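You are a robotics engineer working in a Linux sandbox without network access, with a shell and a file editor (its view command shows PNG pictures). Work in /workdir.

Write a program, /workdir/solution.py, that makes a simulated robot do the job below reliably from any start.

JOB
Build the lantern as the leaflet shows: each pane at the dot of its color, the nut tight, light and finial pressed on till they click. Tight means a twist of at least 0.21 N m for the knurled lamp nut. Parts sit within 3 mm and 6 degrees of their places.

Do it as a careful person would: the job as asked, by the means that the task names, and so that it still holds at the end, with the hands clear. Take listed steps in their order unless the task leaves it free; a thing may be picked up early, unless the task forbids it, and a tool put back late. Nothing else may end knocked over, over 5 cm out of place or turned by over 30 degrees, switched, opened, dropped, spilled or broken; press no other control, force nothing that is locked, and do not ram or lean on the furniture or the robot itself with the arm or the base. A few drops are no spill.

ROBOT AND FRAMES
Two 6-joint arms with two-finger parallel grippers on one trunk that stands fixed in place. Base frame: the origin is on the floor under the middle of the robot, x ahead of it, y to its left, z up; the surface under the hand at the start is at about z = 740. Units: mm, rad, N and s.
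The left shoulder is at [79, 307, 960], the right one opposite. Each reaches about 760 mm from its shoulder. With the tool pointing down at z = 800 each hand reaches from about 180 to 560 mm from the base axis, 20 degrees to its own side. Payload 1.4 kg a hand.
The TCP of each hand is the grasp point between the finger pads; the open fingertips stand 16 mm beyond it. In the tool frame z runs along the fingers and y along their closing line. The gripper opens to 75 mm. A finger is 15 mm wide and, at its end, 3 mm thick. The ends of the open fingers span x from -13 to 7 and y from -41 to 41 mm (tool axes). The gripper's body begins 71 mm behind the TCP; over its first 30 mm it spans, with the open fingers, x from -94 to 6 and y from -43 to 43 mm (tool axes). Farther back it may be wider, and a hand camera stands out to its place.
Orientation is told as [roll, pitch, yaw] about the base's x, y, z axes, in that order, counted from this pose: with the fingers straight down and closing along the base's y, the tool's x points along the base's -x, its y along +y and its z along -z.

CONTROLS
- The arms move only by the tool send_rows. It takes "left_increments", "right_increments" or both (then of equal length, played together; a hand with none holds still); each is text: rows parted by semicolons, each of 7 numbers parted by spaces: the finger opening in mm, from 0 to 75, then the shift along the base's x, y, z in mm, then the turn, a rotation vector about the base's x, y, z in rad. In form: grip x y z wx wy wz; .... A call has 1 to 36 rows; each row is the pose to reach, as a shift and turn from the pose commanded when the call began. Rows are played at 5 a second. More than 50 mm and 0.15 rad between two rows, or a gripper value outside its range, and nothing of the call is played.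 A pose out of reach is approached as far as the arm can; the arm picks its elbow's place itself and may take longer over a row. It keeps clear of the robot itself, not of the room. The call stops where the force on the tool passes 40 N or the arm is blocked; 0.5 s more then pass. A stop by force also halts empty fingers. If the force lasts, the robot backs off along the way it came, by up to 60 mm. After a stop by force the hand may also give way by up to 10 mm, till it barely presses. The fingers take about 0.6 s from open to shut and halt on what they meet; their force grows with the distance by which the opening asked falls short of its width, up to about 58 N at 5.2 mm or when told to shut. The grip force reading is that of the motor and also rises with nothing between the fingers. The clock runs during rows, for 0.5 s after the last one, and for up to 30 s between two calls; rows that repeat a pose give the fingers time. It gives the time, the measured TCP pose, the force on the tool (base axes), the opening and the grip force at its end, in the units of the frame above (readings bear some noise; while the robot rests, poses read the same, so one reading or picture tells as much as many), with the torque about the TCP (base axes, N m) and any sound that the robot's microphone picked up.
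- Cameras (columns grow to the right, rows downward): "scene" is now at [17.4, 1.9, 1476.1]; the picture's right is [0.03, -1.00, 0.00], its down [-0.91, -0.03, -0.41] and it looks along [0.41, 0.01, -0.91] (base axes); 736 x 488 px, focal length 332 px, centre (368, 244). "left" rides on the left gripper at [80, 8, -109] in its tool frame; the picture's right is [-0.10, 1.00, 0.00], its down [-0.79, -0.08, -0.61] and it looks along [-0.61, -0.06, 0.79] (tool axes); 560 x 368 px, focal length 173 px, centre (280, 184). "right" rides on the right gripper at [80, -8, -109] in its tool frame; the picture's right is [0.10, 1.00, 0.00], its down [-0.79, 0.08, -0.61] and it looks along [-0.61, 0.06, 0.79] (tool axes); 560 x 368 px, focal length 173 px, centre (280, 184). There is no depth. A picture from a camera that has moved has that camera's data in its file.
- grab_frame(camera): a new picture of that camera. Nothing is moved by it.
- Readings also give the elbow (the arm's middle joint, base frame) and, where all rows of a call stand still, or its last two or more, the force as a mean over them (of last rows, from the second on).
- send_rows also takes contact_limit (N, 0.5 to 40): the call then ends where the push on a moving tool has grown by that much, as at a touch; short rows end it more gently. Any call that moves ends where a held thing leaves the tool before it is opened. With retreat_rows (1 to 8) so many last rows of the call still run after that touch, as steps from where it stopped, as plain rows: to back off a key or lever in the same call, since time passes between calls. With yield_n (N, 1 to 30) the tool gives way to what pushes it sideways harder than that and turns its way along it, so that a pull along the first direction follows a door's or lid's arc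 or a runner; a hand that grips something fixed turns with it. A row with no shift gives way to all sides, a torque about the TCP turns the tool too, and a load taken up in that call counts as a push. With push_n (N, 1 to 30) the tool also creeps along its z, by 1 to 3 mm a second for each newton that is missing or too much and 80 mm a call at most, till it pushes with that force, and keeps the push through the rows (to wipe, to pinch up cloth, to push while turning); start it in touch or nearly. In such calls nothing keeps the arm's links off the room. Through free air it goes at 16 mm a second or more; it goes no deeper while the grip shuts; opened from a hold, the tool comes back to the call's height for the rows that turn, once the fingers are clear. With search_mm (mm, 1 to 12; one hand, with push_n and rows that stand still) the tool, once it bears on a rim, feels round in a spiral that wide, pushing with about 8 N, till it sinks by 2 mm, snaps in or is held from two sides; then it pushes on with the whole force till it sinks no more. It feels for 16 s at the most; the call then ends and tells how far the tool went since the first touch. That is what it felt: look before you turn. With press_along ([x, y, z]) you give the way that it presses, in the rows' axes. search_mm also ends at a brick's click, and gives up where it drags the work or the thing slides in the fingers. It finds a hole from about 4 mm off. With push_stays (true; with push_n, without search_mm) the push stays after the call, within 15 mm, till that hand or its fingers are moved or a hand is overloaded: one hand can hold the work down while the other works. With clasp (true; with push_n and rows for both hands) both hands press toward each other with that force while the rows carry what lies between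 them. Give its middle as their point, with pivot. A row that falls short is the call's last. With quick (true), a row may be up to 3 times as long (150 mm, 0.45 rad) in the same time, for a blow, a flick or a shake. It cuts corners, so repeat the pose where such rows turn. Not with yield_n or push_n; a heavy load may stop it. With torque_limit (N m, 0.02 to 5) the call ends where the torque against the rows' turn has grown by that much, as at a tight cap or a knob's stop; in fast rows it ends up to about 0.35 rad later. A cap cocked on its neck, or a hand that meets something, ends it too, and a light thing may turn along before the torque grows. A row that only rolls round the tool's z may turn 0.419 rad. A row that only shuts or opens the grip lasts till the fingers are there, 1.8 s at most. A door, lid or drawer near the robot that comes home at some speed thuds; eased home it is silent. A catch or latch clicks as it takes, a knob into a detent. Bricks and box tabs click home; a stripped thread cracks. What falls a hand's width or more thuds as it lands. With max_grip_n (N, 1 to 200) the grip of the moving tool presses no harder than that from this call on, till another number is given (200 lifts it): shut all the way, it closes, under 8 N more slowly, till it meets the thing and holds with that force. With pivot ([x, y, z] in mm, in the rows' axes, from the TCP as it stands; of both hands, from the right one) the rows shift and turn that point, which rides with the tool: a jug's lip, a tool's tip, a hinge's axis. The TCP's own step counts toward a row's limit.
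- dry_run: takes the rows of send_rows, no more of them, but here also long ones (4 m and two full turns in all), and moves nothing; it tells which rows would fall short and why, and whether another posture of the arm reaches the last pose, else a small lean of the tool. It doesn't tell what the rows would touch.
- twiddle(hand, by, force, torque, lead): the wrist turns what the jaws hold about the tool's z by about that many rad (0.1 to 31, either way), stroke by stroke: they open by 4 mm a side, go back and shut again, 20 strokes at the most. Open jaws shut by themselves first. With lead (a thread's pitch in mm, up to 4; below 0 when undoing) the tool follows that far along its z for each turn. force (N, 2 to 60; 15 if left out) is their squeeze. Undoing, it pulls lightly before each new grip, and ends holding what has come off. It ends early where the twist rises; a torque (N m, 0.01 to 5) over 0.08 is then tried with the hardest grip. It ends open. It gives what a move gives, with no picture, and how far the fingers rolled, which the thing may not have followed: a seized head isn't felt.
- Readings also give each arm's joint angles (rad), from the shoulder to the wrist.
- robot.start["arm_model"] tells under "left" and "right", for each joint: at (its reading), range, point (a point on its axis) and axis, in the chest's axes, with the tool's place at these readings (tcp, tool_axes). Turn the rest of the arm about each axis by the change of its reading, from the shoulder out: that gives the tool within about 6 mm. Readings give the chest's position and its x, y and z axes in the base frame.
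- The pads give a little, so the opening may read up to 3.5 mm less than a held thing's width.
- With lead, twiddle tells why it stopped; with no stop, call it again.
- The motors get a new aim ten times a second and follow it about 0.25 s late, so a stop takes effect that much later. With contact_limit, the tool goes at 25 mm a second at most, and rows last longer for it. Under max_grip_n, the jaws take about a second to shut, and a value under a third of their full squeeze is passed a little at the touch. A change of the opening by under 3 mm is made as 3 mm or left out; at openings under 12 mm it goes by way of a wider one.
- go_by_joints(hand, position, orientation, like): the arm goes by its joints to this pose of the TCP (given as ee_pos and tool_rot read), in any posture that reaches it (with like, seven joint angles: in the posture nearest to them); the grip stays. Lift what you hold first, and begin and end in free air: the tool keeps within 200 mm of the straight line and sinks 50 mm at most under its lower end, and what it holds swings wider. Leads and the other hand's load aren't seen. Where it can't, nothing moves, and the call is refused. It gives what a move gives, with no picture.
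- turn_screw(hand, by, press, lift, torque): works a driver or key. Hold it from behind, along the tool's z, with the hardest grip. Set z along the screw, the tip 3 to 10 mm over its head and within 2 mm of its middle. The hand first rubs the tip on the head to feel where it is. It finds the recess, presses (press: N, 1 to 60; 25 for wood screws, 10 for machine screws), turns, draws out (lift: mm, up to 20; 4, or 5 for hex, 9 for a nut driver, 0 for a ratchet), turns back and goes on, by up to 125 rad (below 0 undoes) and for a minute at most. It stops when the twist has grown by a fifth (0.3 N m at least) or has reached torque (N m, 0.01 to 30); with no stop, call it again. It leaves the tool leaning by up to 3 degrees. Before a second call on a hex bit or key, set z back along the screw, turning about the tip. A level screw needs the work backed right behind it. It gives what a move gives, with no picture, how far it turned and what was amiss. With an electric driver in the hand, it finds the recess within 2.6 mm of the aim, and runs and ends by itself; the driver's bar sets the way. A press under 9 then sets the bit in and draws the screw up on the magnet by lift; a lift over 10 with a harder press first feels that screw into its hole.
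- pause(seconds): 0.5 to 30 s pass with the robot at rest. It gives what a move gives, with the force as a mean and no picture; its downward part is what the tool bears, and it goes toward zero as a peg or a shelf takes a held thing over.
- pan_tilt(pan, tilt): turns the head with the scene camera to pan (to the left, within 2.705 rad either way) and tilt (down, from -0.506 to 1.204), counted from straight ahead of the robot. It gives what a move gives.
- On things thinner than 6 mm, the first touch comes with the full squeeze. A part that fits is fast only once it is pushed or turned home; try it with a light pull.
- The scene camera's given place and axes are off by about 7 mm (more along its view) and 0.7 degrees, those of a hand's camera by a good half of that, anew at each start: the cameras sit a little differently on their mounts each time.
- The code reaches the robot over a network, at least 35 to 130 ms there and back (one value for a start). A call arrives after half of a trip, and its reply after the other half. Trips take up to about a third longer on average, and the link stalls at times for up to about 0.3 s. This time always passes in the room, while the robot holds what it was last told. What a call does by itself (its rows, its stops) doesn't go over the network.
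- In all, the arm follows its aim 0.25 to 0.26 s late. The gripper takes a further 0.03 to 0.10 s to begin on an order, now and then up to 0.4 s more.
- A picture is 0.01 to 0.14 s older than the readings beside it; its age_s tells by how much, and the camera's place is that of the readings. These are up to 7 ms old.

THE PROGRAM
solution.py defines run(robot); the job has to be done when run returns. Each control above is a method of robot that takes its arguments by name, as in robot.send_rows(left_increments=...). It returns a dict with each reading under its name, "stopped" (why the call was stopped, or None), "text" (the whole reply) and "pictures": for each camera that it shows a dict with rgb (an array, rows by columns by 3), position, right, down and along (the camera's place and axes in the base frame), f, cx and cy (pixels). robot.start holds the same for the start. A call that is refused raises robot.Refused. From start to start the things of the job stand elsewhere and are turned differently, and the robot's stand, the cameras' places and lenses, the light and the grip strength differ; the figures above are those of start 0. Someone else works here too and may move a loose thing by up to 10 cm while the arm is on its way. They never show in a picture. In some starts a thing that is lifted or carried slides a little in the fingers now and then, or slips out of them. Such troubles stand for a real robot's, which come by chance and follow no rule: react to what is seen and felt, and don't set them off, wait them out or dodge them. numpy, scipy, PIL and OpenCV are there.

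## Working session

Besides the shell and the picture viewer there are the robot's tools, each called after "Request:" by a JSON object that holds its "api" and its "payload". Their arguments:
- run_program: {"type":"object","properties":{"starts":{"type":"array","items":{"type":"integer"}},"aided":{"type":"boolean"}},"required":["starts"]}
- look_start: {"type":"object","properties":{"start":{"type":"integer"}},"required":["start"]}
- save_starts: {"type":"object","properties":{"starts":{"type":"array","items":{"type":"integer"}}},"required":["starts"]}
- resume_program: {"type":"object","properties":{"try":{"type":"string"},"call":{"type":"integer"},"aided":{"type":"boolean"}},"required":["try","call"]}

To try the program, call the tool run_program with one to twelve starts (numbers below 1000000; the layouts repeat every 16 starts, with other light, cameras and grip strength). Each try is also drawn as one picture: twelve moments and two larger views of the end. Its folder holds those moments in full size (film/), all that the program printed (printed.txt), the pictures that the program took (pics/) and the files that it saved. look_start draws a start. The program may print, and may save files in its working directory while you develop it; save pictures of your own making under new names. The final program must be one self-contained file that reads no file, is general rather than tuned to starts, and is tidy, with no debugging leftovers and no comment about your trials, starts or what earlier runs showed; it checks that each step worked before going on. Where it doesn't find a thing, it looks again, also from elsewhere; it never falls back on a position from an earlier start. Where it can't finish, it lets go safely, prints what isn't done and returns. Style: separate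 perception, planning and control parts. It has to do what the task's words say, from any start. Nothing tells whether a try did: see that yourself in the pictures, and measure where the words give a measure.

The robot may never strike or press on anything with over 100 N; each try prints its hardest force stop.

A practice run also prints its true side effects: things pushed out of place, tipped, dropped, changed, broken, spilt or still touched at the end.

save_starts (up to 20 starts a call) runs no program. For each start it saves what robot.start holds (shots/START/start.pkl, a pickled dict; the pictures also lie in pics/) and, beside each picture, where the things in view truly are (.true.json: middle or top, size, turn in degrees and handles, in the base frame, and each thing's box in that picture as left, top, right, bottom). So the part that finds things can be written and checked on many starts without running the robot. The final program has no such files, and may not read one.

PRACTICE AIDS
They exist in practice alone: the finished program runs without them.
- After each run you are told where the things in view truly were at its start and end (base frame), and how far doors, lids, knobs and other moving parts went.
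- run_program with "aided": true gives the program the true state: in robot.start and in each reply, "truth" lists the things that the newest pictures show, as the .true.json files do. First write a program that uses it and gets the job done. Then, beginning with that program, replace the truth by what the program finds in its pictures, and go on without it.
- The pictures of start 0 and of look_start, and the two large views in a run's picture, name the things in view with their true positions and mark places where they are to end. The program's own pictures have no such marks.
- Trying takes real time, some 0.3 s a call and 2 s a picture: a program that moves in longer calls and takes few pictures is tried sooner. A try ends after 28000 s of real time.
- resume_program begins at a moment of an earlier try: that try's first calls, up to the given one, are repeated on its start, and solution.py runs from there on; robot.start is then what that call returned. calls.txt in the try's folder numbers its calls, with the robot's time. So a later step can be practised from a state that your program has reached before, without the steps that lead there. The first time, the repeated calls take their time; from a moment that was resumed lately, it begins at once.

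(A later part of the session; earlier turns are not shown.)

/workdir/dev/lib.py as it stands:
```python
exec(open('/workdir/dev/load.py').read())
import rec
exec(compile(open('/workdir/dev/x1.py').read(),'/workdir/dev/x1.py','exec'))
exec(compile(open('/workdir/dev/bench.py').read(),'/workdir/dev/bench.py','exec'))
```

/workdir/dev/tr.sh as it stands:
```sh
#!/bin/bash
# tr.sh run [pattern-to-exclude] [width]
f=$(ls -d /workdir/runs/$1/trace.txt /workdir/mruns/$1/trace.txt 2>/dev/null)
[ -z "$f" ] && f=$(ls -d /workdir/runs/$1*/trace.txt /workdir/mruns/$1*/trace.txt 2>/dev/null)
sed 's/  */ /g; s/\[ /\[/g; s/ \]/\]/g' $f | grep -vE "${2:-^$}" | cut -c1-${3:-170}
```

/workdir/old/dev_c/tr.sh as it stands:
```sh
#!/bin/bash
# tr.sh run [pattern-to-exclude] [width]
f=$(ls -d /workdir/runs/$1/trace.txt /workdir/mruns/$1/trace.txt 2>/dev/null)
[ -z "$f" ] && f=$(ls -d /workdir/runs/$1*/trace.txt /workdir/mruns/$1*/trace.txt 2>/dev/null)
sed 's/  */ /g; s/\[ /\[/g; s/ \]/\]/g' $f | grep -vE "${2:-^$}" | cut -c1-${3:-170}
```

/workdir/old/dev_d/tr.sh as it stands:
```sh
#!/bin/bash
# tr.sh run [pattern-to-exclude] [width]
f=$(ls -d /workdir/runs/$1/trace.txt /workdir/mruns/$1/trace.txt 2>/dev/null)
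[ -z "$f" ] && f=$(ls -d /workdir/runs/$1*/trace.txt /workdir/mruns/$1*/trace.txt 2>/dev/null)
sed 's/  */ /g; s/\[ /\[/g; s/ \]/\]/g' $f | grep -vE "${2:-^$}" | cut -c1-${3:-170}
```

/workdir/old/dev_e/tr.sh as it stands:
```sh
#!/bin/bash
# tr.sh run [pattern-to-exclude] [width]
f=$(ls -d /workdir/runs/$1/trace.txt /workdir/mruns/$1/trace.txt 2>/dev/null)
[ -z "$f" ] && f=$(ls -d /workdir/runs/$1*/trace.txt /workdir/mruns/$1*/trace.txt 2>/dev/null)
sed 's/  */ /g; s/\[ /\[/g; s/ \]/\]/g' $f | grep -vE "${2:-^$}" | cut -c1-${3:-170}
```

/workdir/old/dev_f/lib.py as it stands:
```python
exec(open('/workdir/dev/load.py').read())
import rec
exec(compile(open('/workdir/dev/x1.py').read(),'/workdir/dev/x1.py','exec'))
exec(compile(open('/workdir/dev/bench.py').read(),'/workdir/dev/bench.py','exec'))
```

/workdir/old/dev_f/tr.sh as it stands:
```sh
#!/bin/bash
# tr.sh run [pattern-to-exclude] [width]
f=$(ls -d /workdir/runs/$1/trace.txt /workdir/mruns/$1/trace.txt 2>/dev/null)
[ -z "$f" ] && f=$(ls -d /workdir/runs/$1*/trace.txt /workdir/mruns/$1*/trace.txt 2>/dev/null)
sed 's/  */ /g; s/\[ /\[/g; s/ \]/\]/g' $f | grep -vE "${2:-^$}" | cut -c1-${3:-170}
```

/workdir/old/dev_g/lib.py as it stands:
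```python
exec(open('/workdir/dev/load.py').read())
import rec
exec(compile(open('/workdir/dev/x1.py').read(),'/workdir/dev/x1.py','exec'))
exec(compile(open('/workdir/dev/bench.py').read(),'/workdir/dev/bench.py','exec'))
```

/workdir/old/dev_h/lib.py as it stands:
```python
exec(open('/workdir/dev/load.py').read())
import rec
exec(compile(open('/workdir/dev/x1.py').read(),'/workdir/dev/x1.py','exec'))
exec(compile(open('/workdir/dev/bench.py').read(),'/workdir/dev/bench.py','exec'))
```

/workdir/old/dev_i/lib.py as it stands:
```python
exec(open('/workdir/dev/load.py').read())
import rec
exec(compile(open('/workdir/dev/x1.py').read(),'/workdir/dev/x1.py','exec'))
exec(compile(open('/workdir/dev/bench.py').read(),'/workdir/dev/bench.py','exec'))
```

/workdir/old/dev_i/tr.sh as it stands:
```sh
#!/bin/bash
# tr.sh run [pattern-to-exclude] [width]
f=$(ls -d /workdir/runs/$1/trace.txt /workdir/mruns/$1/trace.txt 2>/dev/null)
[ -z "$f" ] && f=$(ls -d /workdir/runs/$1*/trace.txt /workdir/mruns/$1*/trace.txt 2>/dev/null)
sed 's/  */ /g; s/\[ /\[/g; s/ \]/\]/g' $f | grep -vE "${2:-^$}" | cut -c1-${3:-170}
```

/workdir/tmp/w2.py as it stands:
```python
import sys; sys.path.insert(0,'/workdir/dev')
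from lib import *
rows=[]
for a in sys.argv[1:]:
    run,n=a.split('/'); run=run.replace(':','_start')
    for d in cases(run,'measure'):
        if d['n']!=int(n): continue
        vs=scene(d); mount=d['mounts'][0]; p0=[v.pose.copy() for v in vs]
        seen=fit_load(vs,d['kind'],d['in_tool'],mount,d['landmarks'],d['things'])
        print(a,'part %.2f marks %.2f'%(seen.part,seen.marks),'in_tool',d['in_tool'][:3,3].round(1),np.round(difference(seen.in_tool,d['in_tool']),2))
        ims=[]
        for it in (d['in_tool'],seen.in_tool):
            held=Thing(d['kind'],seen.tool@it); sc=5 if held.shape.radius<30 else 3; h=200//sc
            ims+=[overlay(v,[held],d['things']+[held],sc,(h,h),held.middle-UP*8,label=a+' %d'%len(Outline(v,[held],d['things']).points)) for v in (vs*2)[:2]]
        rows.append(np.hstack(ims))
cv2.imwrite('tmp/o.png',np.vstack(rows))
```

```bash
cd /workdir; for s in 111 103 105; do echo "=== $s"; dev/tr.sh 039_start$s 'settle|checkpoint|File|\^\^|~~' | awk '/MOVE .* finial/,0' | head -64 | cut -c1-150; done
```

```text
=== 111
[537] MOVE carry finial right 3.47 tilt 50.0 from [371.57 -300.52 748.] to [410.04 -44.81 921.] clock 1048.4
[537] go [('right', 2, 27)]
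[539] aim finial 0.7 [98] [1.46 -3.43 -1.46 0. 0. 0.01]
[541] aim finial 0.66 [89] [2.94 0.12 0.13 0. 0. -0.]
[543] shut [0.05 -0.65 1.35] F [-4.2 1.1 9.8] T [0.07 0.06 -0.03] gap 16.0/58 
[544] go [('left', 1, 6), ('right', 2, 34)]
[547] measure 0.6 0.61 slid [0.54 -0.29 -0.] dG [1.84 0.19 -5.01 -0. -0.02 -0.] drift [-0.02 -0.67 -0.1]
[547] align 10 [0.81 -4.76 27.16] [-1.27 -0.23 0.3]
[555] measure 0.46 0.63 slid [0.08 -0.09 0.] dG [-9.85 -0.32 -4.36 -0. 0.01 0.] drift [0.29 -1. -0.25]
[555] align 10 [2.53 -9.37 -5.63] [0.61 0.06 -0.11]
[561] measure 0.56 0.6 slid [0.05 -0.06 0.] dG [-7.99 -0.15 -3.6 -0. 0. 0.] drift [0.19 -1. -0.09]
[561] align 10 [1.37 -7.68 -3.52] [-0.13 -0.17 -0.02]
[568] measure 0.44 0.59 slid [-0.15 0.17 -0.] dG [-6.73 -0.77 -1.84 -0. 0.01 0.01] drift [0.13 -1.26 -0.32]
[568] align 10 [0.77 -5.53 -4.38] [0.32 0.24 -0.25]
[574] measure 0.49 0.6 slid [0.18 -0.13 -0.] dG [1.58 -0.72 -6.96 -0. 0. 0.] drift [0.01 -1.17 -0.7]
[574] align 10 [-0.21 -4.02 5.37] [0.26 -0.13 -0.33]
[577] measure 0.39 0.57 slid [-0.18 -0.16 0.] dG [-1.2 -1.14 -2.83 -0.01 0. 0.01] drift [0.15 -0.98 -0.33]
[577] at [0.31 -2.68 16.67]
[577] blocked 1 Gate(height=10.5, tolerance=0.5, feel=True)
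[578] align 10 [1.82 -2.38 5.64] [0.2 -0.09 -0.8]
[584] measure 0.56 0.53 slid [0.23 0.11 -0.] dG [-2.41 0.07 0.31 -0. -0. -0.] drift [0.22 -1.01 -0.43]
[584] align 10 [-0. -1.63 -1.7] [-0.2 -0.29 0.04]
[592] measure 0.42 0.57 slid [-0.19 -0.11 -0.] dG [-0.79 -0.4 -1.23 -0.01 -0. 0.] drift [0.19 -0.93 -0.25]
[592] align 10 [-0.09 -1.14 2.63] [0.06 0. -0.28]
[600] measure 0.49 0.55 slid [0.29 0.16 0.] dG [-4.15 1.16 -0.96 0.01 -0.14 -0.01] drift [0.01 -1.33 -0.32]
[600] align 10 [0.97 -3.56 -3.84] [-7.57 -2.34 0.87]
[605] measure 0.42 0.59 slid [0. 0.11 0.] dG [-9.300e-01 -1.010e+00 -1.256e+01 -1.000e-02 -2.700e-01 1.000e-02] drift [0.03 -1.48 -0.74]
[605] align 10 [1.76 -10.9 5.02] [-15.15 -3.89 -0.42]
[609] measure 0.25 0.58 slid [0.11 -0.02 -0.] dG [8.85 0.77 -7.65 0.01 -0. -0.] drift [-0.24 -1.46 -1.04]
[609] TROUBLE the finial has shifted in the hand
[610] go [('left', 1, 14), ('right', 1, 20)]
[611] TROUBLE there is no free way for the right arm
[612] go [('right', 1, 3)]
[613] TROUBLE there is no free way for the right arm
[614] go [('right', 1, 3)]
[615] TROUBLE there is no free way for the right arm
[616] go [('right', 1, 3)]
[617] TROUBLE there is no free way for the right arm
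[618] go [('right', 1, 3)]
[619] TROUBLE there is no free way for the right arm
[619] Traceback (most recent call last):
 try: job.prepare(); job.build()
 self.persist(self.fill, places, count)
 raise Trouble("too many troubles at one step")
lib.Trouble: too many troubles at one step

[620] go [('right', 1, 3)]
[623] go [('right', 1, 11)]
[624] END 1213.2
=== 103
[577] MOVE carry finial right 0.89 tilt 55.0 from [284.27 -242.66 748.] to [429.86 17.1 921.] clock 1088.3
[577] go [('right', 2, 23)]
[579] aim finial 0.66 [134] [-1.91 2.85 -1.83 0. 0. -0.02]
[581] aim finial 0.48 [159] [-0.17 0.83 -1.92 0. 0. -0.]
[583] shut [-4.41 1.05 0.96] F [-3. 0.3 6.1] T [-0.03 -0.12 -0.03] gap 16.2/51 
[584] go [('left', 1, 9), ('right', 3, 26)]
[587] measure 0.61 0.59 slid [0.68 1.5 -0.] dG [1.49 -0.5 -2.78 -0. -0. 0.] drift [0.55 -1.13 0.4]
[587] align 10 [-6.46 -5.4 21.7] [-0.08 0.55 -0.28]
[595] measure 0.61 0.59 slid [0.25 -0.17 0.] dG [-0.06 -0.01 -0.39 -0. 0. 0.] drift [0.47 -0.45 0.09]
[595] align 10 [-0.91 0.3 -0.19] [0.06 0.28 0.18]
[598] measure 0.61 0.59 slid [-0.09 0.04 -0.] dG [0.09 0.06 0.09 -0. -0. 0.] drift [0.53 -0.51 0.]
[598] align 10 [0.06 -0.37 -0.58] [0.17 0.15 0.14]
[599] sank 6 [0.01 0.66 8.8] F [-0.5 -0.9 5.4] T [-0.13 0.06 -0.02] gap 16.2/51 
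[600] press 5 -0.66 F [-1.6 -1.4 6.6] T [-0.11 0.03 -0.04] gap 16.2/52 
[601] sank 6 [2.02 2.52 7.53] F [-2.4 -1.5 8.5] T [-0.14 0.07 -0.02] gap 16.2/51 
[602] sank -2 [4.37 6.62 3.44] F [-2. -1.7 9.6] T [-0.07 0.07 -0.02] gap 16.2/51 
[604] measure 0.69 0.58 slid [0.09 0.23 0.] dG [3.32 0.32 -8.34 -0. 0.49 0.01] drift [0.66 -0.45 1.74]
[604] at [-0.19 -1.02 6.85]
[605] press 6 0.12 F [-2.1 -1.6 8.2] T [-0.07 0.03 -0.03] gap 16.2/51 
[606] press 10 -1.15 F [-4.2 -3.6 10.9] T [-0.03 0.01 -0.02] gap 16.2/51 
[607] press 14 -5.51 F [-3. -1.5 10.5] T [-0.1 0.04 -0.08] gap 16.2/51 
[608] press 14 -8.52 F [-1.6 1.2 9.8] T [-0.02 0.06 0.] gap 16.2/50 
[609] press 14 -9.49 F [-1. 2.2 9.7] T [-0.12 0. -0.05] gap 16.6/52 
[610] press 14 -1.81 F [-3.2 0.5 13.1] T [-0.09 0.13 -0.04] gap 16.6/51 
[611] press 18 -3.36 F [-3.4 0.4 15.2] T [-0.17 0.15 -0.15] gap 16.6/51 
[612] press 18 -1.32 F [-4. 0.3 16.8] T [-0.25 0.19 -0.13] gap 16.6/51 
[612] TROUBLE the finial has missed its place
[613] go [('left', 1, 12), ('right', 2, 17)]
[614] TROUBLE there is no free way for the right arm
[615] go [('right', 1, 16)]
[617] stopped: stopped in row 10 (right hand): the force on the tool changed by as much as was asked; the commanded pose now lies on the row's line, a
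[619] go [('right', 2, 8)]
[621] search finial [0.47, 0.21, 0.13] [282.79 -400.04 748.]
[621] MOVE carry finial right 6.15 tilt 85.0 from [282.79 -400.04 748.] to [350.7 -210.7 748.] stage clock 1168.9
[621] go [('right', 1, 9)]
[623] aim finial 0.65 [109] [-0.23 -0.61 -1.78 -0. 0. -0.]
[625] aim finial 0.52 [110] [1.59 0.54 -1.37 -0. 0. 0.01]
[627] shut [-0.32 -1.33 0.22] F [-1.8 1.1 4.9] T [0.08 -0.09 0.] gap 16.2/51 
[628] go [('right', 2, 27)]
[632] go [('right', 1, 13)]
[635] search finial [0.38, 0.33, 0.28, 0.13] [346.27 -204.94 748.]
[635] go [('right', 1, 19)]
[637] search finial [0.64, 0.38, 0.28, 0.06] [346.76 -203.18 748.]
[637] MOVE carry finial right 0.92 tilt 55.0 from [346.76 -203.18 748.] to [430.79 18.69 921.] clock 1201.8
[637] go [('right', 2, 19)]
[639] aim finial 0.58 [134] [1.39 -3.42 -1.67 0. 0. -0.]
[641] aim finial 0.62 [137] [-0.18 0.22 -2.45 0. 0. 0.01]
[643] shut [-2.51 -3.88 2.71] F [-3.1 2.1 7.3] T [0. 0.14 -0.07] gap 16.2/51 
[644] go [('left', 1, 12), ('right', 3, 28)]
[647] measure 0.69 0.58 slid [-0.09 0.57 0.] dG [0.78 -0.57 -2.25 0. -0.06 -0.] drift [0.24 -0.38 0.03]
[647] align 10 [-3.71 -2.45 19.19] [3.21 -1.47 0.26]
[655] measure 0.65 0.6 slid [-0.14 0.06 0.] dG [-0.23 -0.05 0.29 0. -0. -0.] drift [0.29 -0.13 0.43]
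[655] align 10 [0.42 1.18 0.82] [-0.07 -0.21 0.2]
[663] measure 0.68 0.6 slid [0.01 -0.16 -0.] dG [0.1 -0.01 -0.13 0. -0. -0.] drift [-0.03 0.19 0.39]
[663] align 10 [0.33 0.84 0.56] [0.1 0.02 -0.01]
[667] measure 0.69 0.6 slid [-0.2 0.19 -0.] dG [0.02 0.02 -0.01 0. 0. -0.] drift [0.04 0.01 0.35]
[667] align 10 [0.5 -0.17 -0.19] [-0.09 -0.06 0.02]
[668] sank 6 [0.52 -0. 7.63] F [0.1 -0.5 2.8] T [-0.03 0.19 0.03] gap 16.2/51 
[669] sank -2 [0.22 1.16 1.19] F [-3.6 -3.4 10.6] T [-0.15 -0.01 0.03] gap 16.2/51 
[669] at [0.22 1.16 1.19]
[670] press 6 -0.08 F [-5.3 -4.7 8.4] T [-0.1 0.01 -0.02] gap 16.2/51 
[671] press 10 -0.6 F [-5.4 -5.1 12.] T [-0.08 0.03 0.] gap 16.2/51 
[672] heard: snap
[672] press 14 -0.81 F [-5.5 -6.3 14.3] T [-0.02 0. 0.04] gap 16.2/51 heard: snap
=== 105
[633] MOVE carry finial right 1.1 tilt 65.0 from [307.91 -427.47 748.] to [427.5 -38.65 921.] clock 1189.0
[633] go [('right', 2, 23)]
[635] aim finial 0.66 [125] [-2.96 -0.76 -2.35 0. 0. -0.03]
[637] aim finial 0.51 [129] [0.87 -0.26 -1.08 -0. -0. -0.01]
[639] shut [-4.4 -0.04 1.68] F [-1.6 2. 4.9] T [-0.11 0.02 0.01] gap 16.1/57 
[640] go [('left', 1, 13), ('right', 3, 27)]
[643] measure 0.71 0.59 slid [0.27 1.25 -0.] dG [2.53 -0.41 -3.63 -0. -0.01 0.01] drift [-0.2 -1. -0.05]
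[643] align 10 [-6.33 -6.29 19.51] [0.88 0.54 0.36]
[647] measure 0.73 0.61 slid [-0. 0.4 0.] dG [-0.07 -0.01 0.02 -0. -0.01 0.] drift [0.13 -1.19 -0.47]
[647] align 10 [0.42 -0.83 -0.84] [0.91 -0.31 -0.29]
[655] measure 0.68 0.6 slid [0.37 -0.18 -0.] dG [-0.28 0.14 0.2 -0. 0. 0.01] drift [-0.21 -0.63 -0.29]
[655] align 10 [-0.38 0.06 0.12] [0.06 0.64 0.04]
[656] sank 6 [-0.67 0.12 6.15] F [-1.1 -0.3 3.4] T [-0.03 0.15 0.02] gap 16.1/57 
[657] sank -2 [-0.44 1.39 1.57] F [-5.6 -4.6 7.5] T [-0.08 0.12 -0.05] gap 16.1/57 
[657] at [-0.44 1.39 1.57]
[658] press 6 -0.2 F [-5.2 -4.2 8.6] T [-0.09 0.13 -0.03] gap 16.1/57 
[659] press 10 0.29 F [-5.8 -5.4 10.6] T [-0.04 0.1 -0.04] gap 16.1/57 
[660] press 14 0.28 F [-6.3 -6.2 12.8] T [-0.07 0.09 0.05] gap 16.1/58 
[661] press 18 0.88 F [-7. -6.3 15.3] T [-0.01 0.04 -0.05] gap 16.1/57 
[661] TROUBLE the finial has missed its place
[662] go [('left', 1, 14), ('right', 3, 34)]
[666] go [('right', 1, 10)]
[668] search finial [0.63, 0.42, 0.33, 0.13] [274.03 -88.04 748.]
[668] MOVE carry finial right 1.27 tilt 60.0 from [274.03 -88.04 748.] to [428.14 -37.18 921.] clock 1261.5
[668] go [('right', 1, 16)]
[670] aim finial 0.59 [161] [0.97 -5.77 -1.52 -0. -0. 0.01]
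[672] aim finial 0.72 [127] [-0.08 0.98 -0.79 -0. -0. -0.01]
[674] shut [-3.59 -0.34 2.1] F [-2.8 -0.6 5.4] T [-0.01 0. -0.01] gap 16.4/57 
[675] go [('right', 3, 32), ('left', 1, 18)]
[678] measure 0.64 0.65 slid [0.5 -1.33 -0.01] dG [1.74 0.12 -2.23 0. -0.01 -0.] drift [-0.98 -0.69 0.08]
[678] align 10 [-6.09 -4.21 21.16] [-0.16 0.87 0.45]
[685] measure 0.61 0.63 slid [0.19 -0.2 -0.] dG [-0.08 -0.09 0.11 0. -0. -0.] drift [-0.97 -0.75 0.1]
[685] align 10 [0.06 0.31 0.48] [0.07 -0.24 -0.03]
[686] sank 6 [0.71 0.84 8.08] F [-5.9 -3.8 8.8] T [-0.15 0.23 -0.02] gap 16.4/57 
[687] stopped: stopped in row 7 (right hand): the force on the tool changed by as much as was asked; the commanded pose now lies on the row's line, as
[687] sank -2 [0.64 1.14 2.07] F [-6.4 -3.5 1.8] T [-0.06 0. -0.03] gap 16.4/57 stopped in row 7 (right hand): the force on the tool changed by as muc
[687] at [0.64 1.14 2.07]
[688] press 6 -0.4 F [-6.9 -4.7 8.8] T [-0.04 0.01 -0.02] gap 16.4/56 
[689] press 10 0.37 F [-8.6 -6. 10.6] T [-0.04 0.02 0.07] gap 16.4/57 
[690] heard: snap
[690] press 14 -0.52 F [-8.6 -6.3 13.8] T [-0.18 0.08 -0.08] gap 16.4/58 heard: snap
[692] clicked True
[692] go [('left', 1, 17), ('right', 2, 15)]
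[693] END 1312.3
```

```bash
cd /workdir; for s in 106 110 112; do echo "=== $s"; dev/tr.sh 039_start$s 'settle|checkpoint|File|\^\^|~~| go |aim |search|stopped:' | awk '/MOVE .* finial/,0' | grep -v "align 10" | head -90 | cut -c1-125; done
```

```text
=== 106
[594] MOVE carry finial right 6.13 tilt 85.0 from [273.29 -360.12 748.] to [330.7 -329.3 748.] stage clock 1119.3
[600] shut [-0.67 -0.07 0.8] F [-0.9 0.2 9.8] T [0.08 -0.01 -0.02] gap 16.0/56 
[610] MOVE carry finial right 0.99 tilt 55.0 from [325.25 -327.73 748.] to [375.18 -90.8 921.] clock 1156.0
[617] shut [-4.44 5.41 2.51] F [-2.9 -3.3 8.5] T [0.02 0.12 0.04] gap 16.0/56 
[621] measure 0.61 0.65 slid [-0.15 1.35 0.] dG [3.33 -0.39 -3. 0. -0.01 -0.] drift [-0.03 -0.84 0.29]
[629] measure 0.61 0.64 slid [0.03 0.17 0.] dG [0.21 -0.46 -0.11 0.01 -0. -0.01] drift [-0.11 -0.55 -0.27]
[630] sank 6 [0.38 -0.87 5.98] F [-0.6 1.2 3.2] T [0.01 0.15 -0.01] gap 16.0/56 
[631] sank -2 [0.5 1.52 1.46] F [-2. -2.5 8.6] T [-0.1 0.19 -0.03] gap 16.0/56 
[631] at [0.5 1.52 1.46]
[632] press 6 -0.22 F [-3.6 -3. 7.8] T [-0.11 0.18 -0.04] gap 16.0/56 
[633] press 10 -0.81 F [-4.5 -4.9 11.8] T [-0.1 0.16 0.01] gap 16.0/56 
[634] press 14 0.12 F [-6.3 -6.8 14.6] T [-0.08 0.12 0.] gap 16.0/57 
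[635] press 18 -1.32 F [-7.2 -7.2 16.6] T [-0.03 0.12 -0.01] gap 16.0/56 
[635] TROUBLE the finial has missed its place
[643] MOVE carry finial right 0.97 tilt 55.0 from [340.11 -221.67 748.] to [375.06 -89.28 921.] clock 1229.7
[649] shut [-3.21 2.52 1.47] F [-2.5 1.5 6.3] T [-0.08 0.03 -0.02] gap 16.4/56 
[653] measure 0.63 0.65 slid [1.43 -0.4 0.] dG [1.33 -0.11 -2.5 0. -0.01 0.] drift [-0.42 0.06 -0.27]
[660] measure 0.63 0.67 slid [-0.33 0.22 0.] dG [-0.23 0.15 0.2 0. -0.01 -0.01] drift [0.15 -0.6 -0.3]
[666] measure 0.62 0.67 slid [0.05 -0.42 -0.] dG [-0.1 -0.04 0.05 0. -0.01 -0.] drift [-0.23 -0.08 -0.11]
[672] measure 0.65 0.67 slid [0.11 -0.11 0.] dG [-0.03 0.03 0.12 0. 0. -0.] drift [-0.18 -0.24 -0.09]
[673] sank 6 [0.95 0.69 8.46] F [-4. -2.2 9.] T [-0.1 0.21 -0.02] gap 16.4/56 
[674] sank -2 [0.68 2.09 2.3] F [-8.1 -5.6 1.7] T [0.07 -0.04 -0.01] gap 16.4/56 stopped in row 7 (right hand): the force on 
[674] at [0.68 2.09 2.3]
[675] press 6 -0.43 F [-7.8 -5. 7.] T [0.1 -0.13 -0.05] gap 16.4/56 
[676] press 10 0.3 F [-10.3 -6. 10.8] T [0.07 -0.04 0.] gap 16.4/56 
[677] press 14 -1.69 F [-10. -6.3 14.9] T [-0.06 0.16 0.] gap 16.4/56 
[678] press 18 -0.15 F [-9.6 -5.7 16.5] T [-0.01 0.09 0.] gap 16.4/56 
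[678] TROUBLE the finial has missed its place
[685] MOVE carry finial right 1.0 tilt 55.0 from [341.26 -223.27 748.] to [376.32 -89.98 921.] clock 1313.7
[691] shut [-3.12 2.64 1.14] F [-1.9 1.1 5.9] T [-0.04 0.04 -0.01] gap 16.0/56 
[695] measure 0.57 0.66 slid [0.03 2.37 -0.03] dG [2.24 0.3 -1.36 -0.01 0.01 0.01] drift [-0.62 0.23 -0.48]
[700] measure 0.59 0.67 slid [0.11 0.16 -0.] dG [-0.71 0.3 -0.23 0. -0.07 -0.] drift [-0.7 0.3 -0.46]
[705] measure 0.58 0.67 slid [-0.14 0.1 0.] dG [-0.18 -0.23 0.38 0. 0. -0.] drift [-0.66 0.24 -0.68]
[706] sank 6 [2.9 -0.19 8.48] F [-3.1 -0.2 7.5] T [0.01 0.19 0.02] gap 16.0/56 
[707] sank -2 [4.52 0.34 4.8] F [-3.8 -3.1 -2.] T [0.03 -0.17 -0.04] gap 16.0/56 stopped in row 7 (right hand): the force on 
[709] measure 0.66 0.68 slid [-0.18 0.02 -0.] dG [2.47 -0.1 -3.68 -0. 0.21 0.01] drift [-0.76 0.2 -0.54]
[709] at [0.15 0.29 5.14]
[710] press 6 -0.51 F [-5.7 -1.6 6.8] T [-0.01 -0.13 0.01] gap 16.0/56 
[711] press 10 -0.93 F [-9.2 -1.7 10.8] T [0.04 -0.14 -0.06] gap 16.0/56 
[712] press 14 0.27 F [-9.6 -0.6 14.8] T [0. -0.08 -0.05] gap 16.0/56 
[713] press 18 -1.83 F [-10.3 -1.1 17.6] T [-0.06 0.05 -0.02] gap 16.0/56 
[713] TROUBLE the finial has missed its place
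[720] MOVE carry finial right 1.19 tilt 55.0 from [340.75 -222.47 748.] to [376.14 -87.32 921.] clock 1381.0
[726] shut [-3.02 1.9 1.] F [-3.5 1.1 6.9] T [-0.08 -0.06 -0.07] gap 16.4/56 
[731] measure 0.51 0.11 slid [-3.58 -2.08 0.01] dG [-3.72 0.54 6.8 -0.01 -0.12 0.] drift [-2.09 -0.04 -1.42]
[731] TROUBLE the base is not where it was
[741] MOVE carry finial right 0.84 tilt 55.0 from [199.26 -395.36 748.] to [361.78 -91.1 921.] clock 1426.8
[747] shut [-4.16 -2.27 2.27] F [0.8 1.6 8.] T [0.03 -0.14 -0.08] gap 16.4/56 
[751] measure 0.62 0.59 slid [1.46 -0.35 -0.] dG [1.83 0.28 -3.42 -0. -0. 0.] drift [-0.54 -0.21 -0.04]
[759] measure 0.63 0.68 slid [0.04 -0.04 -0.] dG [0.02 -0.16 -0.21 -0. -0.02 0.] drift [-0.17 -0.47 -0.35]
[760] sank 6 [-0.38 -0.62 6.71] F [-0.7 -0.1 3.4] T [0.01 0.1 0.03] gap 16.4/56 
[761] sank -2 [0.7 0.77 1.59] F [-2.7 -1.6 6.5] T [0.03 0.04 0.05] gap 16.4/56 stopped in row 7 (right hand): the force on th
[761] at [0.7 0.77 1.59]
[762] press 6 0.1 F [-6.7 -3.8 8.4] T [0.07 0.01 -0.01] gap 16.4/56 
[763] press 10 0.29 F [-8.1 -4.5 10.5] T [0.09 -0.02 -0.03] gap 16.4/56 
[764] press 14 -1.7 F [-8.8 -5.2 14.1] T [-0.01 0.13 0.05] gap 16.4/56 
[765] press 18 0.7 F [-9.4 -5. 15.5] T [0.01 0.12 0.] gap 16.4/56 
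[765] TROUBLE the finial has missed its place
[775] MOVE carry finial right 2.28 tilt 75.0 from [205.58 -51.88 748.] to [363.28 -91.48 921.] clock 1499.7
[781] shut [0.01 0.11 1.79] F [0.8 2.8 7.4] T [-0.02 -0.07 0.02] gap 16.2/56 
[785] measure 0.7 0.56 slid [0.24 3.91 -0.03] dG [1.54 0.26 -3.19 -0. -0.01 0.01] drift [1. -0.94 -0.95]
[788] measure 0.65 0.56 slid [0.09 0.54 -0.] dG [-0.1 -0.04 0.33 -0. -0.02 0.] drift [0.81 -0.6 -1.07]
[792] measure 0.69 0.61 slid [-0.08 0.36 0.] dG [0.01 -0.07 0.13 -0. 0. 0.] drift [1.2 -0.82 -1.07]
[796] measure 0.69 0.58 slid [0.09 -0.36 -0.] dG [-0.02 0.16 -0.01 -0. -0.01 0.] drift [0.84 -0.36 -0.87]
[802] measure 0.66 0.6 slid [-0.1 0.18 -0.] dG [0.01 -0.02 0.04 -0. 0. 0.] drift [1. -0.57 -0.99]
[803] sank 6 [0.65 0.16 8.99] F [-2.1 -2.3 4.8] T [-0.06 0.15 -0.04] gap 16.2/56 
[804] press 5 -0.59 F [-2.6 -2.2 6.7] T [-0.04 0.13 -0.03] gap 16.2/56 
[805] sank 6 [0.7 1.85 8.25] F [-1.9 -2.2 7.2] T [-0.07 0.14 -0.05] gap 16.2/56 
[806] sank -2 [2.51 5.99 6.35] F [-3.1 -2.5 10.1] T [-0.11 0.15 -0.01] gap 16.2/56 
[808] measure 0.67 0.57 slid [0.14 0.43 -0.] dG [0.37 0.64 -5.12 -0. 0.33 0.01] drift [0.9 -1.13 0.32]
[808] at [0.3 0.4 8.55]
[808] blocked 1 Gate(height=10.5, tolerance=0.5, feel=True)
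[815] measure 0.64 0.53 slid [-0.1 -1. 0.] dG [0.9 -0.07 -1.28 -0. 0. 0.] drift [0.63 0.37 -1.86]
[819] measure 0.68 0.57 slid [0.26 -0.05 0.] dG [-0.35 0.15 0.41 0. -0.02 -0.01] drift [0.41 0.36 -1.72]
[820] sank 6 [-0.35 -0.1 12.4] F [0.7 0.4 4.1] T [-0.05 0.13 0.07] gap 16.2/56 
[821] press 5 -2.53 F [-0.1 0.3 3.9] T [0.01 0.01 0.05] gap 16.2/56 right hand out of reach, approached as far as the arm can
[822] felt [0.31 0.44 10.03] F [-1.1 -0.7 0.8] T [0.05 0.03 0.06] gap 16.2/56 right hand out of reach, approached as far as t
[823] sank 6 [-0.04 0.13 9.53] F [0.2 -0.6 5.8] T [-0.04 0.12 -0.02] gap 16.2/56 
[825] measure 0.68 0.38 slid [-0.27 0.01 -0.] dG [-0.03 0.13 -0.23 0. 0. 0.] drift [1.04 -0.16 -1.33]
[825] at [0.63 -0.44 9.99]
[825] blocked 2 Gate(height=10.5, tolerance=0.5, feel=True)
[829] measure 0.72 0.53 slid [-0.06 1.05 -0.] dG [-0.39 -0.13 0.93 -0. 0.01 0.] drift [0.26 0.34 -2.35]
[836] measure 0.74 0.65 slid [0.02 -0.22 0.] dG [0.6 -0.11 -0.8 -0. 0. -0.] drift [0.65 0.59 -2.14]
[837] sank 6 [0.37 0.29 8.16] F [-0.3 0. 4.1] T [0. 0.17 -0.03] gap 16.2/56 
[838] sank -2 [0.31 -0.06 3.66] F [-0.1 0.4 4.5] T [0.01 0.14 0.03] gap 16.2/56 
[840] measure 0.72 0.57 slid [0.19 -0.41 0.] dG [-0.29 0.09 0.5 -0. 0.01 -0.] drift [0.58 0.27 -1.64]
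[840] at [0.15 0.79 4.54]
[841] press 6 -2.21 F [-2.5 -0.6 4.8] T [0.03 0.19 -0.06] gap 16.2/57 right hand out of reach, approached as far as the arm c
[842] press 10 -0.0 F [-4. 0. 5.3] T [0.02 0.17 -0.04] gap 16.2/56 right hand out of reach, approached as far as the arm can:
[843] press 14 -0.01 F [-5. -0.6 3.4] T [0.04 0.03 -0.05] gap 16.2/56 right hand out of reach, approached as far as the arm c
=== 110
[578] MOVE carry finial right 1.26 tilt 65.0 from [453.29 -198.44 748.] to [428.96 73.16 921.] clock 1125.1
[584] shut [-4.02 -0.91 3.38] F [-2.6 0.2 6.6] T [-0.06 -0.02 -0.03] gap 16.2/57 
[588] measure 0.75 0.62 slid [1.41 0.09 0.] dG [4.1 0.49 -4.68 -0.01 0. 0.02] drift [-0.25 0.18 0.67]
[592] measure 0.79 0.63 slid [0.14 -0.1 0.] dG [-0.03 -0.19 -0.16 -0. -0.01 0.] drift [-0.04 0.22 0.23]
[593] sank 6 [0.45 -0.19 5.89] F [-1.2 0.4 3.1] T [-0.05 0.11 0.03] gap 16.2/57 
[594] sank -2 [0.66 0.69 1.84] F [-2.9 -3.6 7.6] T [-0.16 0.16 -0.06] gap 16.2/57 
[594] at [0.66 0.69 1.84]
[595] press 6 -0.84 F [-4.2 -4.1 8.3] T [-0.21 0.21 -0.05] gap 16.2/57 
[596] press 10 0.58 F [-5.7 -5.6 9.9] T [-0.2 0.2 -0.03] gap 16.2/57 
[597] press 14 0.58 F [-5.7 -6.1 12.] T [-0.17 0.15 -0.01] gap 16.2/58 
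[598] press 18 0.58 F [-6.2 -6.2 13.9] T [-0.14 0.13 -0.04] gap 16.3/57 
[598] TROUBLE the finial has missed its place
[605] MOVE carry finial left 2.92 tilt 55.0 from [382.27 -87.88 748.] to [430.52 73.15 921.] clock 1184.4
[612] shut [-3.06 3.45 1.6] F [-1. 0.8 4.5] T [0.08 0.09 0.03] gap 16.3/57 
[617] measure 0.74 0.64 slid [-0.18 0.52 0.] dG [1.44 0.42 -2.09 -0. -0.03 0.] drift [0.17 1.62 0.2]
[621] measure 0.7 0.63 slid [0.26 -0.13 -0.] dG [-0.35 -0.34 0.34 0.01 0.01 -0.01] drift [0.1 1.29 0.21]
[626] measure 0.74 0.63 slid [-0.09 -0.12 0.] dG [0.04 -0.11 -0.05 0. 0. -0.] drift [0.36 1.52 0.25]
[627] sank 6 [1.01 0.45 8.05] F [-0.5 0.5 3.7] T [0.13 0.04 0.06] gap 16.3/57 
[628] sank -2 [0.98 -0.63 1.53] F [-5. 5.1 9.8] T [0.12 0.14 -0.03] gap 16.3/57 
[628] at [0.98 -0.63 1.53]
[629] press 6 -0.1 F [-5. 4.1 8.3] T [0.1 0.15 -0.04] gap 16.3/57 
[630] press 10 -0.6 F [-6.3 4.9 12.1] T [0.13 0.13 0.] gap 16.3/57 
[631] press 14 0.19 F [-8. 5.2 14.2] T [0.08 0.06 0.01] gap 16.3/56 
[632] press 18 2.36 F [-9.8 5.7 16.4] T [0.15 0.01 0.1] gap 16.3/57 
[632] TROUBLE the finial has missed its place
[639] MOVE carry finial left 1.03 tilt 55.0 from [304.95 168.29 748.] to [430.5 73.42 921.] clock 1258.8
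[645] shut [-3.07 -1.89 1.28] F [0.8 1.8 3.] T [-0.02 -0.03 0.02] gap 16.3/57 
[649] measure 0.72 0.62 slid [0.45 -1.43 0.01] dG [0.53 -0.68 -1.31 0.01 -0.06 -0.02] drift [-0.17 0.97 0.09]
[652] measure 0.71 0.62 slid [0.12 -0.32 0.] dG [0.06 -0.11 -0.16 0.01 0.01 -0.01] drift [-0.32 0.52 -0.05]
[657] measure 0.76 0.61 slid [-0.12 0.01 0.] dG [0.12 0.05 -0.14 0. 0. -0.] drift [-0.17 0.81 0.21]
[658] sank 6 [-0.03 0.68 7.15] F [-0.1 -0.4 2.2] T [0.13 0.11 -0.03] gap 16.3/57 
[659] sank -2 [2.09 1.64 1.42] F [-1.5 1.2 7.9] T [0.04 0.15 0.] gap 16.3/57 
[659] at [2.09 1.64 1.42]
[660] press 6 -0.09 F [-3.6 0.4 8.6] T [0. 0.03 0.01] gap 16.3/57 
[661] press 10 -0.88 F [-7.6 2.4 11.2] T [-0.03 -0.04 0.05] gap 16.3/57 
[662] press 14 -1.48 F [-9.5 1.7 15.] T [0.06 0.05 0.06] gap 16.3/57 
[663] press 18 0.52 F [-11.2 1.4 17.8] T [0.09 0.01 0.01] gap 16.3/57 
[665] clicked False
[667] seat finial 2 0.62 [0.15 0.07 1.92 -0. 0. -0.]
[667] MOVE press_home finial left 2.73 tilt 20.0 from [430.96 71.68 921.] to [430.96 71.68 921.] clock 1306.4
[669] own 0.55 [100] [1.02 -0.65 0.05 0. 0. 0.]
[671] own 0.67 [91] [0.3 -0.06 -0.02 0. -0. -0.]
[673] shut [-0.24 1.18 0.23] F [7. -3.4 1.4] T [0.04 0.09 -0.14] gap 16.3/57 
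[674] press 10 -2.98 F [3.7 -1.5 10.3] T [0.04 0.04 -0.07] gap 16.3/58 
[675] press 15 -0.99 F [0. 0.8 15.7] T [0.05 0.02 -0.01] gap 16.3/57 
[676] press 20 -0.9 F [-1.5 2. 20.3] T [0.09 0. -0.04] gap 16.3/57 
[677] heard: snap
[677] press 25 -2.49 F [-3.6 3.6 23.8] T [0.09 0.05 0.] gap 16.2/57 heard: snap
[679] clicked True
[680] END 1332.3
=== 112
[618] MOVE carry finial right 3.34 tilt 100.0 from [211.99 -325.07 748.] to [280. -335.13 748.] stage clock 1150.9
[623] ease 17.5
[625] shut [-1.55 -1. 3.73] F [5.6 -0.2 11.5] T [-0.11 -0.16 0.01] gap 14.8/58 
[635] MOVE carry finial right 0.7 tilt 55.0 from [271.88 -336.4 748.] to [377.82 12.46 921.] clock 1186.5
[641] shut [-2.69 -1.52 2.28] F [-2.2 3.8 8.8] T [0.1 0.05 -0.03] gap 16.2/58 
[645] measure 0.56 0.55 slid [-0.03 1.29 -0.] dG [0.76 0.11 -2.49 -0. 0. 0.] drift [0.2 -0.62 0.19]
[649] measure 0.56 0.53 slid [0.32 0.14 -0.] dG [0.48 -0.2 -0.62 -0. 0. 0.] drift [0.25 -0.15 -0.12]
[657] measure 0.55 0.55 slid [-0.27 0.25 0.] dG [0.05 -0.01 -0.01 -0. 0. 0.] drift [0.84 -0.39 -0.13]
[664] measure 0.55 0.54 slid [0.1 -0.02 -0.] dG [-0.06 -0.04 0.08 0. 0. -0.] drift [0.63 -0.24 -0.29]
[665] sank 6 [0.9 0.08 9.02] F [-2.8 -2.1 7.2] T [-0.14 0.13 -0.04] gap 16.2/58 
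[666] press 5 -0.19 F [-3. -2.9 7.3] T [-0.11 0.07 -0.04] gap 16.2/58 
[667] felt [0.52 2.46 1.48] F [-1.6 -1.5 6.4] T [0.08 -0.05 0.02] gap 16.2/58 the right tool went since the first touch: [0.0
[667] sank 6 [0.52 2.46 1.48] F [-1.6 -1.5 6.4] T [0.08 -0.05 0.02] gap 16.2/58 the right tool went since the first touch: [0
[668] sank -2 [0.12 3. 1.09] F [-2.8 -3.4 10.] T [-0.09 0.01 -0.02] gap 16.2/58 
[668] at [0.12 3. 1.09]
[669] press 6 0.31 F [-1. -2.8 8.] T [-0.09 -0.01 -0.03] gap 16.2/59 
[670] press 10 -0.03 F [-4.4 -5.8 11.6] T [-0.12 0.03 -0.03] gap 16.2/58 
[671] press 14 1.14 F [-6. -6.9 13.4] T [-0.08 -0.02 -0.03] gap 16.2/58 
[672] press 18 1.17 F [-6.2 -7.1 15.7] T [-0.09 -0.07 -0.03] gap 16.2/58 
[672] TROUBLE the finial has missed its place
[680] MOVE carry finial right 2.24 tilt 50.0 from [258.38 -84.33 748.] to [377.93 14.13 921.] clock 1278.4
[685] ease 34.6
[687] shut [-4.25 5.3 3.69] F [0.6 -2. -0.4] T [0.07 0.09 -0.02] gap 16.2/58 
[692] measure 0.59 0.54 slid [0.8 -0.03 0.01] dG [2.86 -0.33 -3.09 0. -0.02 0.] drift [-0.2 -0.13 0.28]
[700] measure 0.57 0.55 slid [0.44 -0.28 0.] dG [-0.01 -0.05 0.02 0. 0. -0.] drift [-0.26 0.11 0.06]
[704] measure 0.59 0.54 slid [-0.21 0.04 -0.] dG [0.18 -0.03 -0.04 0. 0. -0.] drift [0.05 -0.04 0.13]
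[705] sank 6 [0.54 0.07 8.48] F [-2.2 -1.3 7.8] T [-0.08 0.13 0.] gap 16.2/58 
[706] sank -2 [3.54 3.79 3.98] F [-3. -3.2 11.6] T [-0.04 0.1 0.] gap 16.2/58 
[708] measure 0.6 0.54 slid [-0.04 0.24 0.] dG [3.27 0.35 -5.17 -0. 0.33 0.] drift [0.18 -0.11 1.43]
[708] at [-0.77 -0.51 6.03]
[709] press 6 -0.29 F [-4.8 -4.8 8.9] T [0.02 0.08 0.04] gap 16.2/57 
[710] press 10 0.01 F [-4.6 -4.4 12.1] T [-0.05 0.05 0.01] gap 16.2/58 
[711] press 14 -0.35 F [-7. -6.7 14.7] T [0.04 0.06 0.04] gap 16.2/57 
[712] press 18 1.01 F [-8. -7.5 17.9] T [-0.08 0.02 -0.04] gap 16.2/58 
[714] clicked False
[716] seat finial 2 0.72 [0.25 0.39 1.82 -0. -0. -0.]
[716] MOVE press_home finial left 2.59 tilt 20.0 from [378.93 14.09 921.] to [378.93 14.09 921.] clock 1338.0
[718] own 0.43 [101] [0.44 -0.87 -0.08 -0. -0. -0.]
[720] own 0.52 [91] [0.08 -0.15 -0.1 0. -0. 0.]
[722] shut [0.24 1.52 -0.79] F [6.1 -3.6 1.4] T [0.01 0.06 -0.07] gap 16.2/58 
[723] press 10 -2.6 F [3.9 -1.4 10.7] T [0. 0.03 -0.08] gap 16.2/58 
[724] heard: snap
[724] press 15 -1.48 F [1.6 0.4 15.1] T [0.03 0.05 -0.07] gap 16.2/58 heard: snap
[726] clicked True
[727] END 1359.1
```

```bash
cd /workdir; python tmp/w2.py 039:111/547 039:111/555 039:103/604
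```

```text
039:111/547 part 0.60 marks 0.61 in_tool [-14.5   0.   25.1] [ 1.84  0.19 -5.01 -0.   -0.02 -0.  ]
039:111/555 part 0.46 marks 0.63 in_tool [-12.7   0.2  20. ] [-9.85 -0.32 -4.36 -0.    0.01  0.  ]
039:103/604 part 0.69 marks 0.58 in_tool [12.7 -0.4 20.3] [ 3.32  0.32 -8.34 -0.    0.49  0.01]
```

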